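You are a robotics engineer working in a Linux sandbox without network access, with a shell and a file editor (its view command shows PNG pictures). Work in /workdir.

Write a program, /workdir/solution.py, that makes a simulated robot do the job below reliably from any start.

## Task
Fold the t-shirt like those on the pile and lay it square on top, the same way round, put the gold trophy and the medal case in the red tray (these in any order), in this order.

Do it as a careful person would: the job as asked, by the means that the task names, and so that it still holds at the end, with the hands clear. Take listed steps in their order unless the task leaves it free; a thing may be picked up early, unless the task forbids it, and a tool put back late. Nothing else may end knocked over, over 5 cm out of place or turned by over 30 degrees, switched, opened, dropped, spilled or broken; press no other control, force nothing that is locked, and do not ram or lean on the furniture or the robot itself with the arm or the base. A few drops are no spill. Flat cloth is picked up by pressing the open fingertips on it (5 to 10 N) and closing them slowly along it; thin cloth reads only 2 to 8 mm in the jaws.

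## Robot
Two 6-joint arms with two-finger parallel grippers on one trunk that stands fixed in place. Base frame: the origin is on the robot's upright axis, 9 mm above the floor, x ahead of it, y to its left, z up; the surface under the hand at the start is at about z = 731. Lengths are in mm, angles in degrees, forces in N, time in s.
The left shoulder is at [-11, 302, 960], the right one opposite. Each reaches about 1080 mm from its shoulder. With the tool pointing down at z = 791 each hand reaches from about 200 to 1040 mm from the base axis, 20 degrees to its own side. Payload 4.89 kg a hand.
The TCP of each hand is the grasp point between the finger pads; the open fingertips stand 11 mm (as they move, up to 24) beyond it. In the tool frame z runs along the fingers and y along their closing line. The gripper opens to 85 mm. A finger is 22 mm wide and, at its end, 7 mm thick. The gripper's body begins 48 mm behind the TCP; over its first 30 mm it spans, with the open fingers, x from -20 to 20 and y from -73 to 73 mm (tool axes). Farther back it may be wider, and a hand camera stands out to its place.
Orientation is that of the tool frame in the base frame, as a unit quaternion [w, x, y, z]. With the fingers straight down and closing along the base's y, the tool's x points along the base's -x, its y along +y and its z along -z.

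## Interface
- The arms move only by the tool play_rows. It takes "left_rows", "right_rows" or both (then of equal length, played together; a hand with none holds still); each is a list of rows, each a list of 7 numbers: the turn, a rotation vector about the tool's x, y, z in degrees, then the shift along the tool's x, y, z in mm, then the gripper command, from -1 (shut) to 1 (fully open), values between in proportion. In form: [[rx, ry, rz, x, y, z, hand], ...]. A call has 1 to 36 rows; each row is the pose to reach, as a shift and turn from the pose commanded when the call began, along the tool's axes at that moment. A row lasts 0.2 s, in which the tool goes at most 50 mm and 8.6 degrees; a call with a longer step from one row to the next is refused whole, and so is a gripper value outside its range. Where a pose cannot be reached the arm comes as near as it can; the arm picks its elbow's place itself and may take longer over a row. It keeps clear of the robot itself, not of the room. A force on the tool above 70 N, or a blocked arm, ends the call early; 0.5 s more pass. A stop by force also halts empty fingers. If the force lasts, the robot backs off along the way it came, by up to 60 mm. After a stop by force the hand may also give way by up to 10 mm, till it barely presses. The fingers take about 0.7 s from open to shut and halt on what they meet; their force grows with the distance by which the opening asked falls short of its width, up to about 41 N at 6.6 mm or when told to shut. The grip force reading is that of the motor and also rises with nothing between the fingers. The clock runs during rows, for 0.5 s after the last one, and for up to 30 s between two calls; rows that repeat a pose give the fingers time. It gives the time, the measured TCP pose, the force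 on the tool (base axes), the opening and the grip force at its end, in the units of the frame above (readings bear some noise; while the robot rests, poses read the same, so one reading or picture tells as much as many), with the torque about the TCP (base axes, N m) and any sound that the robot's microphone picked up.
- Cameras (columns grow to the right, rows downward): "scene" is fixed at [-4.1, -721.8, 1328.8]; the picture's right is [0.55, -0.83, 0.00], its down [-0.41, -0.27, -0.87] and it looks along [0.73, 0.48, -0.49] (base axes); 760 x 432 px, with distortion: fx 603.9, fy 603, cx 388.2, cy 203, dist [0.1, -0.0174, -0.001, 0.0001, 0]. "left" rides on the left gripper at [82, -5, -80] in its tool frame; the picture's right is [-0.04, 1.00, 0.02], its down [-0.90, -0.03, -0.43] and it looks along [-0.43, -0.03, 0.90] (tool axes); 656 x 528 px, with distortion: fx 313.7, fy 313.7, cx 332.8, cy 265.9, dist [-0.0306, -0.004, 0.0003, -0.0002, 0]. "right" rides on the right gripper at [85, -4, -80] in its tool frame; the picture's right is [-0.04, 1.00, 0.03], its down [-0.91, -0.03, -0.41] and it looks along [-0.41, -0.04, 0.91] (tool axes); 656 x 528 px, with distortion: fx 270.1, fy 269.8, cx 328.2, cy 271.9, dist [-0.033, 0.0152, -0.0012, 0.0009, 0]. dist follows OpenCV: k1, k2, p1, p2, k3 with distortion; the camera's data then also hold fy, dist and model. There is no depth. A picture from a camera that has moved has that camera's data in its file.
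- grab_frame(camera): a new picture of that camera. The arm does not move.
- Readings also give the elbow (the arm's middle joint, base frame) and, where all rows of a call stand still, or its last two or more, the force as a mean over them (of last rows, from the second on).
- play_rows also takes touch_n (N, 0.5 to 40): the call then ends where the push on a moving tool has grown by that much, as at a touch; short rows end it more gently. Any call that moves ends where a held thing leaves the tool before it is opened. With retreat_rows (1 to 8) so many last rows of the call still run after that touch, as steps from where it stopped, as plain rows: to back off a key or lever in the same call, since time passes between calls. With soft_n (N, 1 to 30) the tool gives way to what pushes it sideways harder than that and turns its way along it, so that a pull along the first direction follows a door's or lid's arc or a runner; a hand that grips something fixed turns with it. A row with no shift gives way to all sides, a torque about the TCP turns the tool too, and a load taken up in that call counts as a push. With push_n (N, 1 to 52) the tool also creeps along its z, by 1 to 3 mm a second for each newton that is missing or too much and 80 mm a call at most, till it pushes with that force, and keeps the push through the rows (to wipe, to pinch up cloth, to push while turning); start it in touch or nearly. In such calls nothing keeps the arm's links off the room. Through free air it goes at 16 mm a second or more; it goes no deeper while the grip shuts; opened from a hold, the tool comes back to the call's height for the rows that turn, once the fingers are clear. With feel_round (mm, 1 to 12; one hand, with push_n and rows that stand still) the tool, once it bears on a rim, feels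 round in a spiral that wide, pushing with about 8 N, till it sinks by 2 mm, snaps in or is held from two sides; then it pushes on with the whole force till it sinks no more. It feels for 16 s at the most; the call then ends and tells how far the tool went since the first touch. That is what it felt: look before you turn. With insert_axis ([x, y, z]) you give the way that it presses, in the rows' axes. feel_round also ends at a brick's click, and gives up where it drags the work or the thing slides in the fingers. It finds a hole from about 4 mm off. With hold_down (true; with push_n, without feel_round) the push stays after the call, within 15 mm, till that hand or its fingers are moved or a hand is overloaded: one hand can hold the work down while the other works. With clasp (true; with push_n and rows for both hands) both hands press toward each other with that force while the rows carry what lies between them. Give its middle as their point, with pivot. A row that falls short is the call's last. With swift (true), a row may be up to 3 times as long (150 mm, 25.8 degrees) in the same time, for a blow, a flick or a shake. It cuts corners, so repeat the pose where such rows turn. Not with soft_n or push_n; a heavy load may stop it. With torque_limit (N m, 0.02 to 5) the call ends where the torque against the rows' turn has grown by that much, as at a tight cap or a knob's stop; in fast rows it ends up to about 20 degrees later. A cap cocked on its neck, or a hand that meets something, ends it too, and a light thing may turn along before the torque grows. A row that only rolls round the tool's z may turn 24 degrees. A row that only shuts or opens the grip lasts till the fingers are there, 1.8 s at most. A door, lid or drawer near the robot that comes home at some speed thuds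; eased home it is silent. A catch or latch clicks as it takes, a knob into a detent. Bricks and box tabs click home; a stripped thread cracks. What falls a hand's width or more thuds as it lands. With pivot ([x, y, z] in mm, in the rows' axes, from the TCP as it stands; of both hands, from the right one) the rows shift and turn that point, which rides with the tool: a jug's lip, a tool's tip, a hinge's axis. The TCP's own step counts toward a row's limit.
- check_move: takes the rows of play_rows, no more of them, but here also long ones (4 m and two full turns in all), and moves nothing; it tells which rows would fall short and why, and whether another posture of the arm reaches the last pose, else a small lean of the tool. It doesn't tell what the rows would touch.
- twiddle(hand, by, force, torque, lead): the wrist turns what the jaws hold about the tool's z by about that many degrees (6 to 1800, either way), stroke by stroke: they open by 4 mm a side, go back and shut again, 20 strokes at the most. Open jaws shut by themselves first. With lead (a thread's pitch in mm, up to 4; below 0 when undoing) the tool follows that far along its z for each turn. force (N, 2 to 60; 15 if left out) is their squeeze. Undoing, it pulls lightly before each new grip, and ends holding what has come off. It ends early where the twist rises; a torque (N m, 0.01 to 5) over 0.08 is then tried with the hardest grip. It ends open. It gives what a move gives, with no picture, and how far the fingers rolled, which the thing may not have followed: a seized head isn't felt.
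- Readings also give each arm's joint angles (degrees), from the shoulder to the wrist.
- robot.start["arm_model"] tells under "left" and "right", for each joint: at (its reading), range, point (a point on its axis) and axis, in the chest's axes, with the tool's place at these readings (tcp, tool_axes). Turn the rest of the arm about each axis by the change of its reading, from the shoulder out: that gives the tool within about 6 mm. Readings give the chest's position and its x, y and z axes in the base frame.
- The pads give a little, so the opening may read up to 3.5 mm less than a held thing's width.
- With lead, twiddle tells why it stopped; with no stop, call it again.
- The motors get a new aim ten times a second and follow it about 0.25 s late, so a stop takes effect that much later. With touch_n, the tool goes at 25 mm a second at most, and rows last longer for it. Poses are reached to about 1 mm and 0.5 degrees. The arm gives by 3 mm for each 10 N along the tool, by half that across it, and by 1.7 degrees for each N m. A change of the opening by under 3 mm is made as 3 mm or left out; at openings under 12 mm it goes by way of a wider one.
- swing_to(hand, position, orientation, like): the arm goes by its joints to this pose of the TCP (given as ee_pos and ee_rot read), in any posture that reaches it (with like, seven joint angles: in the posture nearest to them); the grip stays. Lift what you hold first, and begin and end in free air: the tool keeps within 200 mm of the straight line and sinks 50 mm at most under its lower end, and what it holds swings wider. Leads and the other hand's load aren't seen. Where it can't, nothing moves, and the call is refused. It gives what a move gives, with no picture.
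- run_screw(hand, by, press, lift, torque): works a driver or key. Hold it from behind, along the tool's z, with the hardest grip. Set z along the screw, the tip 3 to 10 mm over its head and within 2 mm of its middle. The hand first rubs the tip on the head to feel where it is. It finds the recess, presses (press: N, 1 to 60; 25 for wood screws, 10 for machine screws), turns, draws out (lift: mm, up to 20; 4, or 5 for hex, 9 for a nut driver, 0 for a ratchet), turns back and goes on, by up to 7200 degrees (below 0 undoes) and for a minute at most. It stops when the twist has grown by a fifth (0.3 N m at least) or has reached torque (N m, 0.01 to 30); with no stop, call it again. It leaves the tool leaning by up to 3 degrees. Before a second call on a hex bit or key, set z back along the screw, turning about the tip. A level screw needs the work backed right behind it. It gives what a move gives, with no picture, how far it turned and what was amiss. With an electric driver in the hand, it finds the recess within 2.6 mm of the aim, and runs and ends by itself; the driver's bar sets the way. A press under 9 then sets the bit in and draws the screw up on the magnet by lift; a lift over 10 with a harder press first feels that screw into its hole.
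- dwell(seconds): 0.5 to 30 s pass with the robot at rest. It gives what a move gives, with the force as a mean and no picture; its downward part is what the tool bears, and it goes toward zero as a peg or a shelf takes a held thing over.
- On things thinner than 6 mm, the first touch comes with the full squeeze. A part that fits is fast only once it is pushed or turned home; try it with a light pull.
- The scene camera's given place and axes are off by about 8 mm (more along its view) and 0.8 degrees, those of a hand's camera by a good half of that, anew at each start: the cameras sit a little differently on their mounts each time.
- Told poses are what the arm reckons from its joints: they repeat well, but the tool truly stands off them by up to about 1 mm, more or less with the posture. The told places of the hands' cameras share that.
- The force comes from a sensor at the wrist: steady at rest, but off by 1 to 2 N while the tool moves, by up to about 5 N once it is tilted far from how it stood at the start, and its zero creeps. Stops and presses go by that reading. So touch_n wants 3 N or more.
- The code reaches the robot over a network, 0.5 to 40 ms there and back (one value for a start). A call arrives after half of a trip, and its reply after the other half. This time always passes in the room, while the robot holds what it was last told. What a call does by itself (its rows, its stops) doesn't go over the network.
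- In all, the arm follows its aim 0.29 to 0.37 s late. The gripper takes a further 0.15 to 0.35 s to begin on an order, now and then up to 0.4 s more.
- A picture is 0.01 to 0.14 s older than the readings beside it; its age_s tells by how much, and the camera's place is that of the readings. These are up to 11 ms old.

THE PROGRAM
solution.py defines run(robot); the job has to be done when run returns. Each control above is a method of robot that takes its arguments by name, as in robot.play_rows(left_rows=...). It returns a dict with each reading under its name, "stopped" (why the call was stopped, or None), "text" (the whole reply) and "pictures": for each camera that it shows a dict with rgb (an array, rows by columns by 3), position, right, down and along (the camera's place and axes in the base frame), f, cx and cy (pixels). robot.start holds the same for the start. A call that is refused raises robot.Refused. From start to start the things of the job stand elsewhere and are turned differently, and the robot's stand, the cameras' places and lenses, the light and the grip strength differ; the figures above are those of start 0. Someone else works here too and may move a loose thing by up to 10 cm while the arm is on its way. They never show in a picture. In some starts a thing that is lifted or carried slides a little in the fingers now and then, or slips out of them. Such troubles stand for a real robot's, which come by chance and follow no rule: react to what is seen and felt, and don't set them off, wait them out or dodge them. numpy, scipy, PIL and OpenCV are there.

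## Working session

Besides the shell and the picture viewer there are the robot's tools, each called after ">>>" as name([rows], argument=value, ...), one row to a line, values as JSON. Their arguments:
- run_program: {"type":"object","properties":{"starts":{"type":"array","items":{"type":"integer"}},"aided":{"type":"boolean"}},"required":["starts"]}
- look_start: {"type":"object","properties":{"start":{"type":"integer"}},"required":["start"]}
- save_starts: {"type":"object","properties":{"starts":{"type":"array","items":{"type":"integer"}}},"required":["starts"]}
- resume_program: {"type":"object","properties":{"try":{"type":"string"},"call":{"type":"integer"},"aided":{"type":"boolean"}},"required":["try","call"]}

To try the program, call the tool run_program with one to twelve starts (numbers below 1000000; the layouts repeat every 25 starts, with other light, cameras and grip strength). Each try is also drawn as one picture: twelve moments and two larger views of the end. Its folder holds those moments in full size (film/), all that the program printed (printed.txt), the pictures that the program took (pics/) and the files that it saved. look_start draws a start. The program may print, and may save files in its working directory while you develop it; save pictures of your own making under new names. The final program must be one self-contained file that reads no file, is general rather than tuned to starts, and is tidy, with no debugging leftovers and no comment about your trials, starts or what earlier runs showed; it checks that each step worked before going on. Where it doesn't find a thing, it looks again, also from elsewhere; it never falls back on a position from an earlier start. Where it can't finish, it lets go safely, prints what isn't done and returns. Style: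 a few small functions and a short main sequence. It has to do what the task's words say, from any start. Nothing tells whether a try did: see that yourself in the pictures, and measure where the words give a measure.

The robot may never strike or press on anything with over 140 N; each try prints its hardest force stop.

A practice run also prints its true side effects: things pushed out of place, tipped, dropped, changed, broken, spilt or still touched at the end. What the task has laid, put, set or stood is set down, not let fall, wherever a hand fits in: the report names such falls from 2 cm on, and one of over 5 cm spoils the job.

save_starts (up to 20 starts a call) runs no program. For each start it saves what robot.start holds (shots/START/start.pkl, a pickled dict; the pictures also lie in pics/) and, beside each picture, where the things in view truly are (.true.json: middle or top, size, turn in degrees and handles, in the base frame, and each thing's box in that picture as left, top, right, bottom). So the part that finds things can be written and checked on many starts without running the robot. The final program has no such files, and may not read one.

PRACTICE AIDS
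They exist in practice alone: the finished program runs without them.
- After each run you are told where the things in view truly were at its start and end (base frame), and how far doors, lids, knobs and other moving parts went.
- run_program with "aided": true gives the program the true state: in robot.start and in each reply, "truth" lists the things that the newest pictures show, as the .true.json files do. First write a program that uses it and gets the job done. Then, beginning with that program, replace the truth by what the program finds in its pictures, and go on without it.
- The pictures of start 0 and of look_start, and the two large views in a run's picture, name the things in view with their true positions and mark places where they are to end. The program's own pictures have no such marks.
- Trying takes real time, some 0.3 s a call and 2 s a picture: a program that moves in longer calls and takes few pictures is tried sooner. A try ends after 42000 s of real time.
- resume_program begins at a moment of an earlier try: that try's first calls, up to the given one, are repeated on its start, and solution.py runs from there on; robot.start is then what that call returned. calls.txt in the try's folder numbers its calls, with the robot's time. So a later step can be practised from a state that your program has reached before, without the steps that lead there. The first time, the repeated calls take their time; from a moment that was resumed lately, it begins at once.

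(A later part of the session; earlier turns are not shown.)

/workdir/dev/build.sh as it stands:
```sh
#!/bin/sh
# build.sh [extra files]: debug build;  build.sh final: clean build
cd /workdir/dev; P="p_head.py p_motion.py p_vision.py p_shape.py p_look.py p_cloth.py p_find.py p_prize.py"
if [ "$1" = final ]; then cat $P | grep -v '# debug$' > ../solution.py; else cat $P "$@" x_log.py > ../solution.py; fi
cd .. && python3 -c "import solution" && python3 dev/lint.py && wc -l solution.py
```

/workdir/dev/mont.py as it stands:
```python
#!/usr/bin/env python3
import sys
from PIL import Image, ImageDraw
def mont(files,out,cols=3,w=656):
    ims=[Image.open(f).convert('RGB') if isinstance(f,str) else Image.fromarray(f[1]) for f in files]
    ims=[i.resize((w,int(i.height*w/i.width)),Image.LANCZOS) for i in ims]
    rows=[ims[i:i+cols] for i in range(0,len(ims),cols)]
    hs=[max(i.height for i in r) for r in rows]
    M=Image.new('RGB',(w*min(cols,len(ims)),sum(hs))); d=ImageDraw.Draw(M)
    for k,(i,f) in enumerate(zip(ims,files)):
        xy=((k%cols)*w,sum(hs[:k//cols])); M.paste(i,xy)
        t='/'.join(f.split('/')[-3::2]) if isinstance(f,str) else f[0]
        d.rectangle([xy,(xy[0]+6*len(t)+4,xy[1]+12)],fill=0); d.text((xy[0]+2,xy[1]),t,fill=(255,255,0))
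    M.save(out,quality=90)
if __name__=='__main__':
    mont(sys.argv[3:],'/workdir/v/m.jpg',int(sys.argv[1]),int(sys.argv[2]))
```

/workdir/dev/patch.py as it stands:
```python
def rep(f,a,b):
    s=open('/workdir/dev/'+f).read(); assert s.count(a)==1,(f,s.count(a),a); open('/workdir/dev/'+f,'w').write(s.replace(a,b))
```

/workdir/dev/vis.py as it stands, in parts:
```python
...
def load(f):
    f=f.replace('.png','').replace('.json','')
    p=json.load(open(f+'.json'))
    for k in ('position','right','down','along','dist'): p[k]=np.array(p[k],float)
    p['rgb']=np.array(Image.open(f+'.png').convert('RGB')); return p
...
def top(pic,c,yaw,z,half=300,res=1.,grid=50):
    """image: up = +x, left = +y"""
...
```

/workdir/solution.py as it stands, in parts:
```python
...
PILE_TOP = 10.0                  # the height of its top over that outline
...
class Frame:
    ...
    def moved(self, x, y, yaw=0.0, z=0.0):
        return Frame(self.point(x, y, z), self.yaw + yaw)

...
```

```bash
cd /workdir/dev && cat p_shape.py p_look.py p_cloth.py
```

```text
# ---------------------------------------------------------------- the shirt's shape

def dense(corners, spacing=3.0):
    """Evenly spaced points along a closed line."""
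    ring = np.r_[corners, corners[:1]]
    run = np.r_[0, np.cumsum(np.hypot(*np.diff(ring, axis=0).T))]
    return np.stack([np.interp(np.arange(0, run[-1], spacing), run, c) for c in ring.T], 1)


SHIRT = dense(np.r_[HALF_SHIRT, HALF_SHIRT[-2:0:-1] * [1, -1]], 6.0)


def fit_pattern(pattern, outline, guesses):
    """The frame that lays most of the pattern on the outline, and the share of it that then does."""
    tree = cKDTree(dense(outline, 1.0))

    def misses(v):
        return tree.query(v[:2] + pattern @ Frame([0, 0, 0], v[2]).turn.as_matrix()[:2, :2].T)[0]

    def settle(guess):
        v = np.r_[guess.origin[:2], guess.yaw]
        for slack in (20, 6, 3):
            v = least_squares(misses, v, loss="cauchy", f_scale=slack, x_scale=[1, 1, 0.3], max_nfev=20).x
        return v

    v = max(map(settle, guesses), key=lambda v: np.mean(misses(v) < 5))
    return Frame([*v[:2], guesses[0].origin[2]], v[2]), np.mean(misses(v) < 5)


def fit_box(outline, z):
    """The middle frame and the half sizes of a roughly oblong outline; x is the axis that points ahead."""
    points = dense(outline)
    chords = np.roll(points, -12, 0) - points
    angles = np.degrees(np.arctan2(chords[:, 1], chords[:, 0]))
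    yaw = np.degrees(np.angle(np.exp(4j * np.radians(angles)).sum())) / 4
    for slack in (12, 8, 8):
        off = (angles - yaw + 45) % 90 - 45
        yaw += np.average(off, weights=np.exp(-(off / slack) ** 2))
    frame = Frame([*points.mean(0), z], yaw)
    x, y = frame.local(points).T
    right, left = np.percentile(y[abs(x) < 0.3 * np.ptp(x)], [20, 80])
    return frame.moved((x.max() + x.min()) / 2, (left + right) / 2), np.array([np.ptp(x), left - right]) / 2

# ---------------------------------------------------------------- looking round

Sight = namedtuple("Sight", "frame half")                        # a thing's middle and half sizes
Cloth = namedtuple("Cloth", "frame half outline print_ahead")    # also whether its print lies on the far half


def aside(hand, spot):
    """Where the other hand waits while this one works at the spot."""
    other, side = ("right", -1) if hand == "left" else ("left", 1)
    return {other: Frame([520, side * max(400, side * spot.origin[1] + 380), TABLE], 0).pose(0, 0, 260, OPEN)}


def look(rig, hand, spot, height, slant=8.0):
    """A picture in which the hand's camera has a free view of the spot, so many degrees off upright."""
    back = (height + 114) * np.tan(np.radians(slant)) - 70
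    pose = spot.pose(-back, 0, height, OPEN, 0, (max(19 - slant, 0), 0))
    rig.travel({hand: rig.in_reach(hand, pose, spot.origin), **aside(hand, spot)})
    return rig.picture(hand)


def search(rig, hand, name, finder, spot, height, slant=8.0):
    """Looks at the spot, and from elsewhere if need be, till finder has its thing in the middle of the view."""
    detours = [(0, 0, 50), (0, 0, -50), (-130, 0, 0), (0, 170, 30), (0, -170, -30), (70, 0, 0), (0, 0, 90)]
    aim, seen = spot, None
    for _ in range(11):
        found = finder(look(rig, hand, aim, height, slant), aim)
        seen = found or seen
        middle = found and spot.origin + np.clip(found.frame.origin - spot.origin, (-200, -300, 0), (130, 300, 0))
        if found and np.hypot(*aim.local(middle)) > 40:
            aim = Frame(middle, np.clip(aim.yaw, -50, 50))
        elif not found and detours:
            x, y, yaw = detours.pop(0)
            aim = Frame(spot.origin + [x, y, 0], yaw)
        else:
            break
    if not seen:
        raise Trouble(f"the {name} can't be found")
    return seen


def find_cloth(pic, spot):
    """The green patch at the spot, whose height is taken for that of its outline."""
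    pixels = nearest_outline(pic, spot.origin)
    if pixels is not None:
        outline = to_plane(pic, pixels, spot.origin[2])
        frame, half = fit_box(outline, spot.origin[2])
        near, far = np.array_split(top_view(pic, frame, 65)[0], 2, axis=1)
        return Cloth(frame, half, outline, far.std() > near.std())


def see_shirt(rig, spot, thickness=CLOTH, height=400):
    """The shirt on the board; its frame lies in the board's top."""
    sight = search(rig, "left", "t-shirt", find_cloth, spot.moved(0, 0, z=thickness), height)
    return sight._replace(frame=sight.frame.moved(0, 0, z=-thickness))


def survey(rig):
    """Finds the shirt, feels the board's height through it and trues the hands' cameras on its outline."""
    spot = see_shirt(rig, Frame([*rig.pose("left").tip[:2], TABLE], 0)).frame
    views = []
    for hand, x, y, yaw, height in (("left", 0, 0, 0, 416), ("left", 0, 0, -80, 376), ("left", -50, 120, 60, 266),
                                    ("right", -40, -60, 60, 356), ("right", -60, -200, -10, 296)):
        pic = look(rig, hand, spot.moved(x, y, yaw), height)
        views.append((hand, pic, nearest_outline(pic, spot.origin)))
    rig.travel({"right": spot.pose(-60, 0, 30, 42)})
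    rig.press(["right"], 5)
    height = rig.pose("right").tip[2]
    rig.lift(["right"], 60)
    rig.fix = calibrate([view for view in views if view[2] is not None], height + CLOTH)
    return Frame([*spot.origin[:2], height], spot.yaw)

# ---------------------------------------------------------------- handling cloth

Grip = namedtuple("Grip", "frame yaw")    # where the inner finger goes, x toward the cloth's edge; the tool's turn


def shoulder_grips(neck, splay):
    """Grips on both sides of the neck, with the cameras outward and the jaws splayed toward the corners."""
    return {hand: Grip(neck.moved(0, 72 * side), (splay - 90) * side) for hand, side in zip(HANDS, (1, -1))}


def pinch(rig, grips, gap, lean=0.0, thinnest=1.0):
    """Gathers the cloth toward the inner fingers. Tells whether all hands hold it, and lets go if not."""
    jaws = {hand: grip.frame.moved(0, 0, turned_near(grip.yaw + 90, 0, 180)) for hand, grip in grips.items()}
    ready = {hand: rig.in_reach(hand, jaws[hand].pose(gap / 2, 0, 8, gap, 90 * np.sign(grip.yaw), (lean, 0)),
                                level=True) for hand, grip in grips.items()}
    if not rig.travel({hand: raised(pose, 20) for hand, pose in ready.items()}):
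        raise Trouble("the hands can't get at the t-shirt")
    rig.press(grips, 6)
    rig.move({hand: [Pose(rig.pose(hand).tip - grips[hand].frame.turn.apply([shut * gap / 2, 0, 0]), pose.rot,
                          gap * (1 - shut)) for shut in np.minimum(np.arange(9) / 6, 1)]
              for hand, pose in ready.items()}, push_n=6)
    if min(map(rig.opening, grips)) >= thinnest:
        return True
    rig.move({hand: [raised(pose, 3)] * 4 + [raised(pose, 60)] for hand, pose in ready.items()})
    return False


def let_go(frame, yaw, lean, sweep):
    """Poses that open the fingers at the frame and raise them, sweeping the loose edge out along -x."""
    steps = [(0, 3)] * 3 + [(0.4, 8), (0.7, 19), (0.95, 43), (1, 83)]
    return [frame.pose(-sweep * share, 0, z, 22, yaw, (lean, 0)) for share, z in steps]


def fold_over(rig, grips, spans, z, rows):
    """Takes the held edge over in an arch, each hand by its span, and lets go of it at the height z."""
    def arch(grip, span):
        way = [grip.frame.pose(-span * (0.375 * (1 - np.cos(np.pi * u)) + 0.25 * u), 0,
                               0.35 * span * np.sin(np.pi * u) + 2 + (z - 2) * u, 0, grip.yaw, (-35 * u, 0))
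               for u in np.arange(1, rows + 1) / rows]
        return way + let_go(grip.frame.moved(-span, 0, z=z), grip.yaw, -35, 32)
    follow_through(rig, {hand: arch(grip, spans[hand]) for hand, grip in grips.items()})


def follow_through(rig, ways):
    """Plays the ways to their end; after a stop, it goes on from a little further along."""
    hand = next(iter(ways))
    while ways[hand] and not rig.move(ways):
        reached = np.argmin([np.linalg.norm(pose.tip - rig.pose(hand).tip) for pose in ways[hand]])
        ways = {name: way[reached + 2:] for name, way in ways.items()}


def slide(rig, hand, start, shift, turn, gap, force):
    """Presses the fingers on the cloth at the frame start, and shifts and turns it on what it lies on."""
    if not rig.travel({hand: start.pose(0, 0, 35, gap), **aside(hand, start)}):
        raise Trouble("the hand can't get at the t-shirt")
    rig.press([hand], force)
    tip = rig.pose(hand).tip
    way = [Frame(tip + np.r_[shift[:2], 0] * u, start.yaw + turn * u).pose(0, 0, 0, gap) for u in (0.5, 1)]
    rig.move({hand: way}, step=12, push_n=force)
    rig.lift([hand], 60)

# ---------------------------------------------------------------- folding the shirt


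def brush(rig, shirt, point, heading, length):
    """Skims the shut fingers over the shirt and out past this point of it, which turns a flap back."""
    hand = "left" if point[1] > -70 else "right"
    line = shirt.moved(*point, heading)
    yaw = turned_near(90, (-30 if hand == "left" else 20) - heading, 180)
    if rig.travel({hand: line.pose(-length, 0, 25, 3, yaw), **aside(hand, line)}):
        rig.move({hand: [line.pose(-length, 0, 7, 3, yaw)]}, step=6)
        rig.move({hand: [line.pose(15, 0, 6, 3, yaw), line.pose(20, 0, 40, 3, yaw)]}, step=25)


def pull_sleeve(rig, shirt, outline, side):
    """Slides a sleeve that lies flat but out of place to where it belongs. Tells whether there was one."""
    guesses = [shirt.moved(32, 169 * side, turn * side).moved(-32, -169 * side) for turn in (-20, 0, 20, 40)]
    sleeve, fit = fit_pattern(SHIRT[SHIRT[:, 1] * side > 180], outline, guesses)
    start, end = sleeve.moved(95, 208 * side), shirt.moved(95, 208 * side)
    shift = end.origin - start.origin
    if fit < 0.8 or np.linalg.norm(shift) < 10:
        return False
    start = Frame(start.origin, turned_near(start.yaw + 90, -90 * side, 180))
    slide(rig, "left" if side > 0 else "right", start, shift * (1 + 8 / np.linalg.norm(shift)),
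          shirt.yaw - sleeve.yaw, 50, 3.5)
    return True


def spread(rig, shirt):
    """Smooths the shirt out till it fills the pattern. Gives its frame and outline."""
    brushed = []
    for attempts_left in range(6, -1, -1):
        sight = see_shirt(rig, shirt)
        guesses = [shirt] + [sight.frame.moved(x, 0, yaw) for x, yaw in ((0, -10), (0, 10), (45, 0), (-45, 0))]
        shirt, _ = fit_pattern(SHIRT, sight.outline, guesses)
        outline = shirt.local(sight.outline)
        bare = np.array([-depth_in(outline, point) for point in SHIRT])
        bare[(SHIRT[:, 0] < 0) & (bare < 45)] = 0
        worst = SHIRT[bare.argmax()]
        print('spread', shirt.origin, shirt.yaw, _, worst, bare.max())  # debug
        if bare.max() < 13 or not attempts_left:
            break
        if any(pull_sleeve(rig, shirt, sight.outline, side) for side in (1, -1)):
            continue
        if any(np.hypot(*(worst - point)) < 60 and bare.max() > 0.85 * depth for point, depth in brushed):
            break
        near = SHIRT[(np.hypot(*(SHIRT - worst).T) < 120) & (bare > bare.max() / 2)]
        outward = (near - outline[cKDTree(outline).query(near)[1]]).sum(0)
        brush(rig, shirt, worst, np.degrees(np.arctan2(outward[1], outward[0])), max(2 * bare.max() + 30, 110))
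        brushed.append((worst, bare.max()))
    if bare.max() > 90:
        raise Trouble("the t-shirt won't lie flat")
    return shirt, sight.outline


def fold_side(rig, shirt, outline, side, crease):
    """Folds the sleeve and the flank in along the crease, and again whatever then still sticks out."""
    x, y = shirt.local(outline).T
    holds = {"left": (113, 180), "right": (x[y * side > 135].min() + 24, 139)}
    for _ in range(4):
        grips = {hand: Grip(shirt.moved(x, y * side, 90 * side), -90 * side) for hand, (x, y) in holds.items()}
        held = pinch(rig, grips, 42)
        if held:
            fold_over(rig, grips, {hand: 2 * (y - crease) - 4 for hand, (_, y) in holds.items()}, 14, 14)
        outline = see_shirt(rig, shirt).outline
        shirt, _ = fit_pattern(np.maximum(SHIRT[SHIRT[:, 1] * side < 55], (-np.inf, -crease)), outline, [shirt])
        points = shirt.local(outline) * [1, side]
        out = points[points[:, 1] > crease + 35]
        print('side', side, held, shirt.origin, shirt.yaw, _, points[:, 1].max())  # debug
        if not len(out):
            return shirt, outline
        if held:
            zones = {"left": out[out[:, 0] > 0], "right": out[out[:, 0] < -170]}
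            tips = {hand: zone[zone[:, 1] > zone[:, 1].max() - 25] for hand, zone in zones.items() if len(zone)}
            holds = {hand: (tip[:, 0].mean(), tip[:, 1].max() - 28) for hand, tip in (tips or {"left": out}).items()}
    raise Trouble("a side of the t-shirt won't stay folded")


def fold_in_half(rig, shirt):
    """Lays the collar end over on the hem, which brings the chest on top."""
    for _ in range(3):
        strip, half, *_ = see_shirt(rig, shirt, 6)
        print('strip', strip.origin, strip.yaw, 2 * half)  # debug
        grips = shoulder_grips(strip.moved(half[0] - 48, 0), 30)
        if pinch(rig, grips, 46):
            fold_over(rig, grips, dict.fromkeys(HANDS, 2 * half[0] - 94), 22, 18)
            return strip.moved(-half[0] / 2, 0)
    raise Trouble("the collar end can't be picked up")


def turn_round(rig, spot, pile):
    """Checks the folded shirt's size, and turns it on the board till it lies the same way round as the pile."""
    for _ in range(3):
        pack = see_shirt(rig, spot, 12, 280)
        print('pack', pack.frame.origin, pack.frame.yaw, 2 * pack.half)  # debug
        if max(abs(pack.half - pile.half)) > 25:
            raise Trouble("the t-shirt hasn't come out at the size of those on the pile")
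        if pack.print_ahead == pile.print_ahead:
            return pack.frame, pack.half
        middle = pack.frame.origin
        spot = pack.frame.moved(max(20, 430 - middle[0]), np.clip(100 - middle[1], -80, 0))
        slide(rig, "left", pack.frame.moved(0, 0, 35), spot.origin - middle, -183, OPEN, 5)
    raise Trouble("the folded t-shirt won't turn round")


def see_pile(rig, spot):
    pile = search(rig, "right", "pile", find_cloth, spot, 240)
    print('pile', pile.frame.origin, pile.frame.yaw, 2 * pile.half)  # debug
    return pile


def carry(grip, start, edge, length):
    """A hand's way with the shirt: up till this length hangs, across, and down so that it lies from the edge on."""
    y = start.local(grip.frame.origin)[1]
    way = [start.pose(-0.6 * length * (1 - np.cos(a)), y, (length + 12) * np.sin(a), 0, grip.yaw, (5 * np.cos(a), 0))
           for a in np.pi / 2 * (np.arange(1, 11) / 10) ** 1.3]
    here, there = way[-1], edge.pose(0, y, length - 8, 0, grip.yaw)
    way += [raised(between(here, there, (1 - np.cos(np.pi * u)) / 2), 55 * np.sin(np.pi * u) ** 0.6)
            for u in np.arange(1, 17) / 16]
    way.append(edge.pose(19, y, length - 9, 0, grip.yaw))
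    end = edge.moved(length + 10, y, z=13)
    for u in np.arange(13) / 12:
        back, up = (2 - u - np.sin(np.pi / 2 * u)) / 2, (1 - u + np.cos(np.pi / 2 * u)) / 2
        way.append(end.pose((35 - length) * back, 0, (length - 25) * up, 0, grip.yaw, (30 * u, 0)))
    return way + let_go(end, grip.yaw, 30, -32)


def lay_on_pile(rig, spot, pile):
    """Carries the folded shirt to the pile by shoulders and hem together, and checks that it lies square on it."""
    for bite in (59, 66, 73, 80):
        spot, half = turn_round(rig, spot, pile)
        pile = see_pile(rig, pile.frame)
        start, edge = spot.moved(half[0] - bite, 0), pile.frame.moved(-pile.half[0], 0, z=PILE_TOP)
        grips = shoulder_grips(start, 0)
        if pinch(rig, grips, bite + 2, lean=5, thinnest=4.6):
            break
    else:
        raise Trouble("the folded t-shirt can't be picked up")
    follow_through(rig, {hand: carry(grip, start, edge, 2 * half[0] - bite) for hand, grip in grips.items()})
    both = pile.frame.local(see_pile(rig, pile.frame.moved(0, 0, z=PILE_TOP + 15)).outline)
    print('end', both.min(0), both.max(0))  # debug
    if (abs(both).max(0) - pile.half).max() > 25:
        raise Trouble("the t-shirt doesn't lie square on the pile")
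    return pile


def fold_shirt(rig):
    """Folds the shirt and lays it on the pile, whose frame it gives."""
    board = survey(rig)
    pile = see_pile(rig, board.moved(-130, -440, z=PILE_RIM))
    shirt, outline = spread(rig, board)
    for side in (-1, 1):
        shirt, outline = fold_side(rig, shirt, outline, side, pile.half[1] + 2)
    pack = fold_in_half(rig, shirt)
    return lay_on_pile(rig, pack, pile).frame
```

```bash
cd /workdir/dev && cat p_find.py p_prize.py; cat x_log.py; cat stages.py; cat vis.py; cat mk11.py
```

```text
# ---------------------------------------------------------------- finding the prizes and the tray

def ring_mean(image, inner, outer):
    """For each pixel, the mean of the image in a ring round it."""
    radius = np.hypot(*np.mgrid[-outer:outer + 1, -outer:outer + 1])
    ring = np.float32((radius >= inner) & (radius < outer))
    return cv2.filter2D(np.float32(image), -1, ring / ring.sum())


def sample(image, spots):
    """The image at spots that are given as complex numbers."""
    return map_coordinates(image, [spots.imag, spots.real], order=1)


def find_tray(pic, spot):
    """The tray as a red oblong of the right size; its frame's x points ahead and its y along it."""
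    r, g, b = cv2.split(balanced(pic))
    red = cv2.morphologyEx(np.uint8((r > 1.7 * g + 0.03) & (b - g > -0.12 * r)), cv2.MORPH_OPEN, np.ones((3, 3)))
    for patch in cv2.findContours(red, cv2.RETR_EXTERNAL, cv2.CHAIN_APPROX_SIMPLE)[0]:
        foot, rim = (cv2.convexHull(np.float32(to_plane(pic, patch, spot.origin[2] + z))) for z in (0, RIM))
        area, both = cv2.intersectConvexConvex(foot, rim)
        if area > 9000:
            middle, size, yaw = cv2.minAreaRect(both)
            if area > 0.88 * np.prod(size) and 85 < min(size) < 135 and 115 < max(size) < 170:
                frame = Frame([*middle, spot.origin[2]], turned_near(yaw + 90 * (size[0] > size[1]), 0, 180))
                return Sight(frame, np.sort(size) / 2)


def find_case(pic, spot):
    """The case by the gold disc on its navy lid, and by its edges round that; its frame's x runs along it."""
    r, g, b = top_view(pic, spot.moved(0, 0, z=CASE), 220)
    cool = (b - r) / (b + r + 0.05)
    likely = (ring_mean(cool < -0.1, 0, 9) > 0.9) & (ring_mean(cool > 0.03, 15, 20) > 0.75)
    _, score, _, (column, row) = cv2.minMaxLoc((ring_mean(cool, 13, 18) - ring_mean(cool, 0, 13)) * likely)
    if score > 0.25:
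        disc = spot.moved(column - 220, row - 220)
        foot = complex(*disc.local(pic["position"])) * CASE / (pic["position"][2] - disc.origin[2])
        sides = np.repeat([1, 1j, -1, -1j], 15)
        square = sides * (1 + 1j * np.tile(np.linspace(-0.9, 0.9, 15), 4))
        axes = np.outer(np.arange(24, 33), np.exp(1j * np.radians(np.arange(0, 360, 2)))).reshape(-1, 1)
        lids = complex(column, row) + axes * (square.real + DISC + 1j * CASE_WIDTH * square.imag)
        feet = lids + foot * ((axes * sides / foot).real > 0)
        edges = np.sqrt(gaussian_gradient_magnitude(np.log(r + g + 0.1), 1))
        axis = axes[(sample(edges, lids) + sample(edges, feet)).sum(1).argmax(), 0]
        middle = disc.moved(0, 0, np.angle(axis, deg=True)).moved(DISC * abs(axis), 0)
        return Sight(middle, abs(axis) * np.array([1, CASE_WIDTH]))


def find_trophy(pic, spot):
    """The cup as a round patch of deep, glinting gold; its frame's x runs through the handles."""
    r, g, b = top_view(pic, spot.moved(0, 0, z=TROPHY), 220)
    gold = (b < 0.42 * r - 0.01) & (g > b + 0.1 * r) & (g < 1.15 * r)
    likely = (ring_mean(g * g, 0, 17) > 1.08 * ring_mean(g, 0, 17) ** 2) & (ring_mean(gold, 19, 29) < 0.3)
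    _, score, _, cup = cv2.minMaxLoc((ring_mean(gold, 0, 17) - ring_mean(gold, 19, 29)) * likely)
    if score > 0.58:
        spokes = complex(*cup) + np.outer(np.exp(1j * np.radians(np.arange(0, 360, 3))), np.arange(22, 27))
        around = np.stack([sample(r - b, spokes), sample(b, spokes)])
        spikes = abs(around - median_filter(around, (1, 15, 1), mode="wrap")).sum((0, 2))
        handles = gaussian_filter1d(spikes, 2, mode="wrap").reshape(2, -1).prod(0).argmax()
        return Sight(spot.moved(cup[0] - 220, cup[1] - 220, 3 * handles), np.array([27, 20]))

# ---------------------------------------------------------------- putting the prizes away

# How each is found and from what slant, its height, the fingertips' height on it, and its end and turn in the tray.
Prize = namedtuple("Prize", "name find slant height hold end turn")
PRIZES = (Prize("gold trophy", find_trophy, 6, TROPHY, 44, -1, 0), Prize("medal case", find_case, 32, CASE, 2, 1, -90))


def has_moved(rig, prize, frame):
    """Whether a glance from where the hand is shows the prize somewhere else."""
    now = prize.find(rig.picture("right"), frame)
    print('glance', now and frame.local(now.frame.origin))  # debug
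    return bool(now) and np.hypot(*frame.local(now.frame.origin)) > 11


def pick_up(rig, prize, sight, heading):
    """Grips the prize across its width, or its length if that way is blocked. Gives the hand's turn, if it holds."""
    for turn, width in ((0, 2 * sight.half[1]), (90, 2 * sight.half[0])):
        frame = Frame(sight.frame.origin, turned_near(sight.frame.yaw + turn, heading, 180))
        grip = raised(rig.in_reach("right", frame.pose(0, 0, prize.hold + CARRY, min(width + 25, OPEN))), -CARRY)
        above = raised(grip, prize.height - prize.hold + 30)
        if not rig.travel({"right": above}):
            continue
        if has_moved(rig, prize, frame):
            break
        if lower(rig, grip, step=5, slack=8):
            rig.move({"right": [rig.pose("right")._replace(gap=gap) for gap in (width + 16, width + 8, 0, 0, 0)]})
            if 0.6 * width < rig.opening("right") < width + 22:
                return frame.yaw
        rig.move({"right": [rig.pose("right")._replace(gap=grip.gap)] * 3 + [above]}, step=20)
    return None


def lower(rig, pose, step=2.5, slack=15):
    """Lowers the right hand to the pose or till it touches. Tells whether it got about that far."""
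    rig.move({"right": [pose]}, step, touch_n=4)
    return rig.pose("right").tip[2] < pose.tip[2] + slack


def carry_to_tray(rig, yaw, place, tray):
    """Carries the held prize just over the tray's rim and sets it down; if the way is blocked, it puts it back."""
    grip = rig.pose("right")
    end = Pose(np.r_[place.origin[:2], grip.tip[2] + 1], Frame([0, 0, 0], place.yaw - yaw).turn * grip.rot, 0)
    entry = between(grip, end, 0.6)._replace(tip=np.r_[tray.point(0, tray.local(grip.tip)[1] / 2)[:2], end.tip[2]])
    way = [raised(pose, CARRY) for pose in (grip, entry, end)]
    if not (rig.move({"right": way}, step=20) and lower(rig, end)) and rig.opening("right") > 15:
        stop = rig.pose("right")
        rig.move({"right": [raised(stop, way[0].tip[2] - stop.tip[2]), way[0]]}, step=20)
        lower(rig, grip)
    rig.move({"right": [rig.pose("right")._replace(gap=rig.opening("right") + more) for more in (4, 9, 14, 14, 14)]})
    rig.lift(["right"], 80)


def put_in_tray(rig, prize, spot):
    """Puts the prize in its end of the tray, and tries again till it is seen there. Gives the tray's frame."""
    place = None
    for _ in range(6):
        spot, half = search(rig, "right", "red tray", find_tray, spot, 200)
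        print('tray', spot.origin, spot.yaw, 2 * half)  # debug
        sight = search(rig, "right", prize.name, prize.find, spot.moved(0, 20 if place else 140), 160, prize.slant)
        print(prize.name, sight.frame.origin, sight.frame.yaw, 2 * sight.half)  # debug
        if all(abs(spot.local(sight.frame.origin)) < half - 12):
            return spot
        yaw = pick_up(rig, prize, sight, spot.yaw + prize.turn / 4)
        if yaw is not None:
            place = spot.moved(0, prize.end * (half[1] / 2 - 2), prize.turn)
            carry_to_tray(rig, yaw, place, spot)
    raise Trouble(f"the {prize.name} isn't seen in the tray")

# ---------------------------------------------------------------- the job


def stand_clear(rig):
    """Sets down whatever a hand still holds, and takes both hands up and away."""
    for hand in HANDS:
        if rig.gap[hand] == 0 and rig.opening(hand) > 1:
            rig.move({hand: [raised(rig.pose(hand), min(0, TABLE + 20 - rig.pose(hand).tip[2]))]}, step=5, touch_n=4)
            rig.move({hand: [rig.pose(hand)._replace(gap=rig.opening(hand) + 20)] * 4})
    middle = Frame([0, 0, 0], 0)
    rig.travel({**aside("left", middle), **aside("right", middle)})


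def attempt(rig, step, *details):
    """Gives what the step gives; if it can't be done, says why, lets go and gives None."""
    try:
        return step(rig, *details)
    except (Trouble, rig.robot.Refused) as trouble:
        print(f"Stopped, as {trouble}.")
        stand_clear(rig)


def run(robot):
    rig = Rig(robot)
    pile = attempt(rig, fold_shirt)
    if not pile:
        print("Not done: the t-shirt doesn't lie folded on the pile.")
    for prize in PRIZES:
        if not (pile and attempt(rig, put_in_tray, prize, pile.moved(220, -80, z=-PILE_RIM))):
            print(f"Not done: the {prize.name} isn't in the tray.")
    stand_clear(rig)

class Logged:
    def __init__(s, robot):
        import sys, time
        sys.stdout = open('log.txt', 'w', buffering=1); np.set_printoptions(precision=1, suppress=True, linewidth=200)
        s.r, s.start, s.Refused, s.n, s.t0, s.time = robot, robot.start, robot.Refused, 0, time.time(), time.time
    def __getattr__(s, name):
        def call(**kw):
            l = getattr(s.r, name)(**kw); s.n += 1
            if name in ('grab_frame', 'check_move'):
                t = [t for t in l.get('truth', []) if t['name'] == 'green t-shirt']
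                print(f'#{s.n}', name, kw.get('camera', l['text']), *([t[0]['top_z'], np.array(t[0]['own_corners'], int).tolist()] if t and name == 'grab_frame' else []))
            else:
                odd = [x for x in l['text'].split('\n') if x.split(':')[0].split(' ')[0] not in ('clock', 'chest') and not x.startswith(('left_', 'right_', 'left joints', 'right joints'))]
                print(f"#{s.n} t={l['clock']:.1f}/{s.time()-s.t0:.0f}", *[f'{k}={v}' for k, v in kw.items() if 'rows' not in k],
                      *[f"{h[0]}{np.array(l[h+'_ee_pos'])} F{l[h+'_wrist_force'][2]} o{l[h+'_opening']}" for h in HANDS if h + '_rows' in kw or kw.get('hand') == h], *['!! ' + x for x in odd])
            return l
        return call
_run = run
def run(robot): _run(Logged(robot))
#!/usr/bin/env python3
"""stages.py cols width regex RUN... : top views of the pictures that led to the printed lines"""
import sys,re; sys.path.insert(0,'/workdir/dev')
from vis import *
import cv2
out=[]
for run in sys.argv[4:]:
  for d in sorted(glob.glob(f'/workdir/runs/{run}' + ('' if '_' in run else '_*')),key=lambda d:int(re.search(r'start(\d+)',d)[1])):
    L=open(d+'/log.txt').read().split('\n'); F=[f for f in sorted(glob.glob(d+'/pics/*.png')) if '/000_' not in f]
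    for k,l in enumerate(L):
        if l[:1]=='#' or not re.match(sys.argv[3],l): continue
        f=F[sum('grab_frame' in x for x in L[:k])-1]; w=l.split()[0]
        if w=='end': l=[x for x in L[:[i for i,x in enumerate(L) if x.startswith('end ')][0]] if x.startswith('pile')][-2]
        v=[float(x) for x in re.findall(r'-?\d+\.?\d*(?:e-?\d+)?',l[l.index('['):])]
        H,dz={'pack':(150,14),'end':(150,24),'pile':(150,5),'strip':(250,6)}.get(w,(285,4)); S=H/300
        im=np.ascontiguousarray(top(load(f),v[:3],v[3],v[2]+dz,H,S)); X=114.5 if H==150 else 227
        for m,c in ((0,(255,255,0)),(15,(255,0,0))):
            cv2.rectangle(im,(int((H-94.5-m)/S),int((H-X-m)/S)),(int((H+94.5+m)/S),int((H+X+m)/S)),c,1)
        out.append((os.path.basename(d)+' '+w+' '+os.path.basename(f)[:3],im))
mont(out,'/workdir/v/m.jpg',int(sys.argv[1]),int(sys.argv[2])); print(len(out))
import json,glob,os,numpy as np,cv2
from PIL import Image
from mont import mont
def load(f):
    f=f.replace('.png','').replace('.json','')
    p=json.load(open(f+'.json'))
    for k in ('position','right','down','along','dist'): p[k]=np.array(p[k],float)
    p['rgb']=np.array(Image.open(f+'.png').convert('RGB')); return p
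def project(pic,P):
    P=np.asarray(P,float); d=P-pic['position']
    z=np.maximum(d@pic['along'],1e-3); x=(d@pic['right'])/z; y=(d@pic['down'])/z
    k1,k2,p1,p2,k3=pic['dist']; r2=np.minimum(x*x+y*y,4); g=1+k1*r2+k2*r2*r2+k3*r2**3
    return np.stack([pic['cx']+pic['f']*(x*g+2*p1*x*y+p2*(r2+2*x*x)),pic['cy']+pic['fy']*(y*g+p1*(r2+2*y*y)+2*p2*x*y)],-1)
def top(pic,c,yaw,z,half=300,res=1.,grid=50):
    """image: up = +x, left = +y"""
    t=np.arange(half,-half,-res); X,Y=np.meshgrid(t,t,indexing='ij'); a=np.radians(yaw)
    P=np.stack([c[0]+X*np.cos(a)-Y*np.sin(a),c[1]+X*np.sin(a)+Y*np.cos(a),np.full_like(X,z)],-1)
    uv=project(pic,P).astype(np.float32)
    im=cv2.remap(pic['rgb'],uv[...,0],uv[...,1],cv2.INTER_CUBIC)
    im=(255*np.clip(im/255*1.25,0,1)**0.8).astype(np.uint8)
    if grid:
        for x in range(-(half//grid)*grid,half,grid):
            for y in range(-(half//grid)*grid,half,grid):
                cv2.circle(im,(int((half-y)/res),int((half-x)/res)),3 if x==0 and y==0 else 1,(255,0,0),-1)
    return im
import glob,re,sys
T=[]
for d in sorted(glob.glob('/workdir/runs/020*')):
    L=open(d+'/log.txt').read().split('\n'); e=[i for i,l in enumerate(L) if l.startswith('end ')][0]
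    k=[i for i,l in enumerate(L[:e]) if 'push_n=6' in l][-1]; num=lambda l:[float(x) for x in re.findall(r'-?\d+\.?\d*',l[l.index('['):])]
    T.append((num(L[k])[:2],num([l for l in L[:k] if l.startswith('pack')][-1]),num([l for l in L[:k] if l.startswith('pile')][-1]))); print(d[-11:],L[k].split()[0],end='; ')
open('e11.py','w').write(f'''
T = {T}
def run(robot):
    rig = Rig(robot); rig.gap = dict(left=0, right=0)
    _, pk, pl = min(T, key=lambda t: np.hypot(*(np.array(t[0]) - robot.start["left_ee_pos"][:2])))
    spot, half, pile, bite = Frame(pk[:3], pk[3]), np.array(pk[4:]) / 2, Frame(pl[:3], pl[3]), 59
    print('pile', pile.origin, pile.yaw)
    start, end = spot.moved(half[0] - bite, 0), pile.moved(-pl[4] / 2, 0, z=PILE_TOP)
    ways = {{hand: carry(grip, start, end, 2 * half[0] - bite) for hand, grip in shoulder_grips(start, 0).items()}}
    for a, b in {sys.argv[1]}:
        follow_through(rig, {{h: w[a:b] for h, w in ways.items()}})
        robot.grab_frame(camera="scene")
    both = pile.local(see_pile(rig, pile.moved(0, 0, z=PILE_TOP + 15)).outline)
    print('end', both.min(0), both.max(0))
''')
```

```bash
cd /workdir && ls runs | tail -20; for d in runs/02[1-6]*; do echo $d; grep -E '^(end|pile)' $d/log.txt; ls $d/pics | tr '\n' ' '; echo; done
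```

```text
018_start73
019_start38
020_start50
020_start55
020_start57
020_start58
020_start60
020_start61
020_start62
020_start63
020_start64
020_start66
020_start72
020_start74
021_start57
022_start62
023_start57
024_start62
025_start72
026_start58
runs/021_start57
pile [ 369.6 -380.8  785.6] -11.168597241492472
pile [ 377.6 -377.2  810.6] -13.338486947669468 [226.2 174.9]
end [-105.4  -84.6] [122.   97.2]
088_scene.json 088_scene.png 090_scene.json 090_scene.png 092_scene.json 092_scene.png 094_scene.json 094_scene.png 096_scene.json 096_scene.png 098_right.json 098_right.png 
runs/022_start62
pile [ 527.  -229.3  776.1] 3.137142107815173
pile [ 531.5 -222.9  801.1] 2.4587247196523756 [236.8 196.1]
end [-113.5  -93.2] [122.7 106.6]
088_scene.json 088_scene.png 090_scene.json 090_scene.png 092_scene.json 092_scene.png 094_scene.json 094_scene.png 096_scene.json 096_scene.png 098_right.json 098_right.png 
runs/023_start57
pile [ 369.6 -380.8  785.6] -11.168597241492472
pile [ 375.2 -376.8  810.6] -13.590342246330936 [221.1 175.2]
end [-105.4  -84.7] [117.   98.2]
089_scene.json 089_scene.png 091_right.json 091_right.png 
runs/024_start62
pile [ 527.  -229.3  776.1] 3.137142107815173
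pile [ 530.3 -223.   801.1] 2.071087899803954 [233.2 196.6]
end [-113.   -93.1] [119.6 106.6]
089_scene.json 089_scene.png 091_right.json 091_right.png 
runs/025_start72
pile [ 525.8 -247.7  778.6] 3.3204484015822673
pile [ 514.2 -255.5  803.6] 3.0591438728361777 [229.7 193.3]
end [-126.5 -105.7] [102.7  92.5]
087_scene.json 087_scene.png 089_right.json 089_right.png 
runs/026_start58
pile [ 583.1 -216.3  776.2] 6.970026499383508
pile [ 585.3 -220.1  801.2] 5.2569316610407375 [224.3 192. ]
end [-111.2 -100.7] [112.6  99. ]
089_scene.json 089_scene.png 091_right.json 091_right.png 
```

```bash
cd /workdir/dev && cat > /tmp/e.py <<'E'
import sys,re; sys.path.insert(0,'/workdir/dev')
from vis import *
out=[]
for st,runs in (('57',('020','023')),('62',('020','024')),('72',('020','025')),('58',('020','026'))):
    l=[x for x in open(f'/workdir/runs/{runs[1]}_start{st}/log.txt') if x.startswith('pile')][0]
    v=[float(x) for x in re.findall(r'-?\d+\.?\d*(?:e-?\d+)?',l[l.index('['):])]
    for r in runs:
        d=f'/workdir/runs/{r}_start{st}'
        L=open(d+'/log.txt').read().split('\n'); F=[f for f in sorted(glob.glob(d+'/pics/*.png')) if '/000_' not in f]
        k=[i for i,x in enumerate(L) if x.startswith('end ')][0]
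        f=F[sum('grab_frame' in x for x in L[:k])-1]
        H=150;S=.5
        im=np.ascontiguousarray(top(load(f),v[:3],v[3],v[2]+24,H,S)); X=114.5
        for m,c in ((0,(255,255,0)),(15,(255,0,0))):
            cv2.rectangle(im,(int((H-94.5-m)/S),int((H-X-m)/S)),(int((H+94.5+m)/S),int((H+X+m)/S)),c,1)
        out.append((r+'_'+st,im))
mont(out,'/workdir/v/m.jpg',4,420)
E
python3 /tmp/e.py
```

```text
(no output)
```

View /workdir/v/m.jpg

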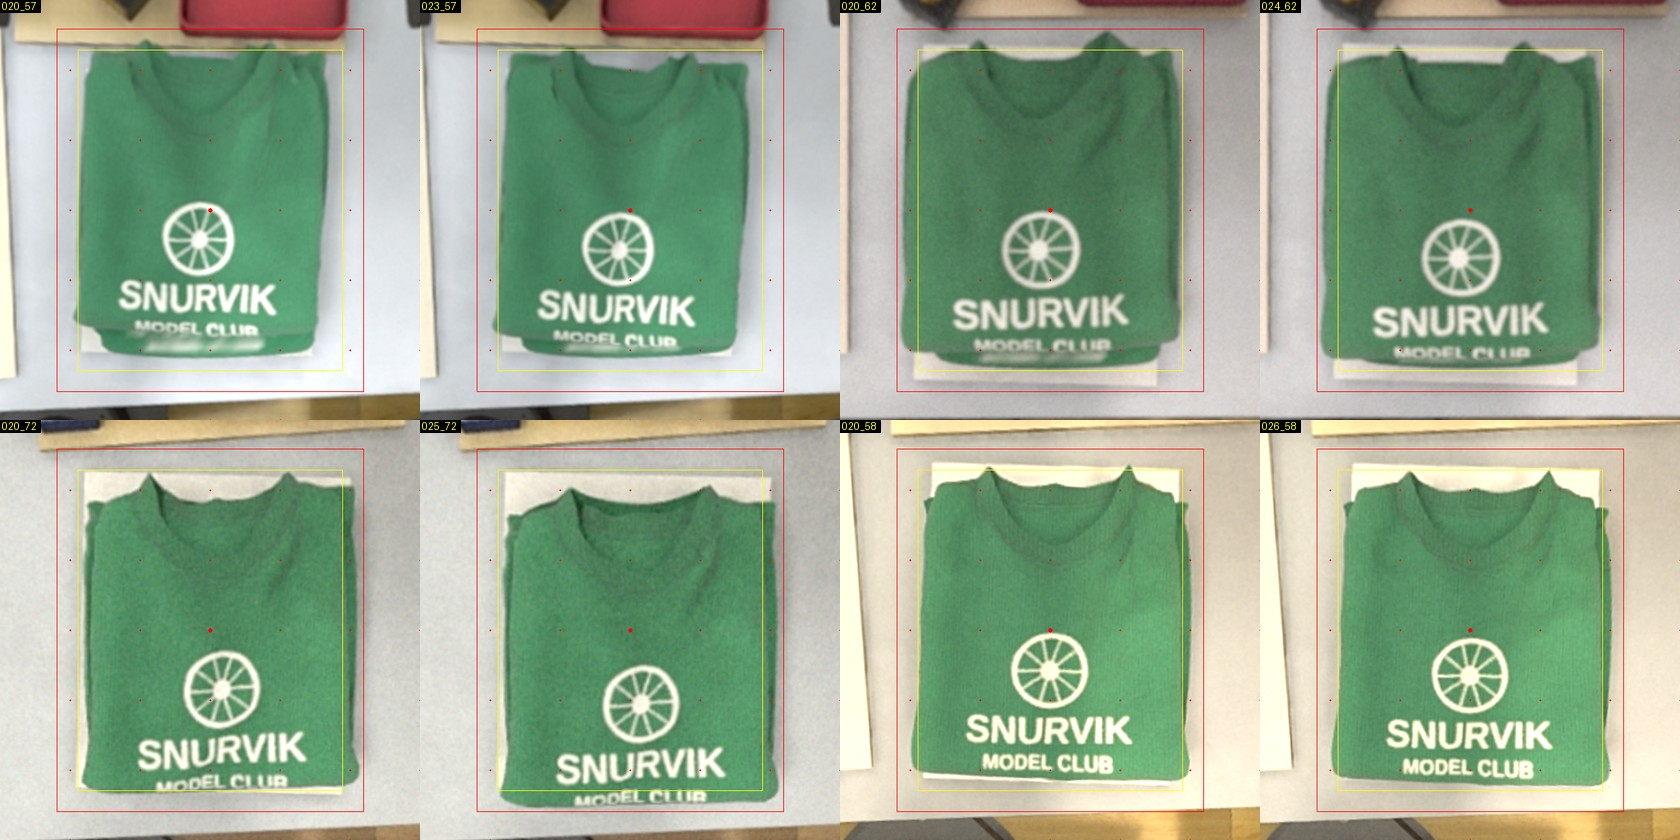

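```bash
cd /workdir/dev && python3 - <<'E'
from patch import rep
rep('p_cloth.py','pile.frame.moved(-pile.half[0], 0, z=PILE_TOP)','pile.frame.moved(5 - pile.half[0], 0, z=PILE_TOP)')
E
./build.sh final; grep -n "print(" ../solution.py; cat ../runs/020_start57/printed.txt; ls ../runs/020_start57
```

```text
unused set()
long lines []
779 solution.py
767:        print(f"Stopped, as {trouble}.")
775:        print("Not done: the t-shirt doesn't lie folded on the pile.")
778:            print(f"Not done: the {prize.name} isn't in the tray.")
calls.txt
film
film.png
log.txt
pics
printed.txt
solution.py
```

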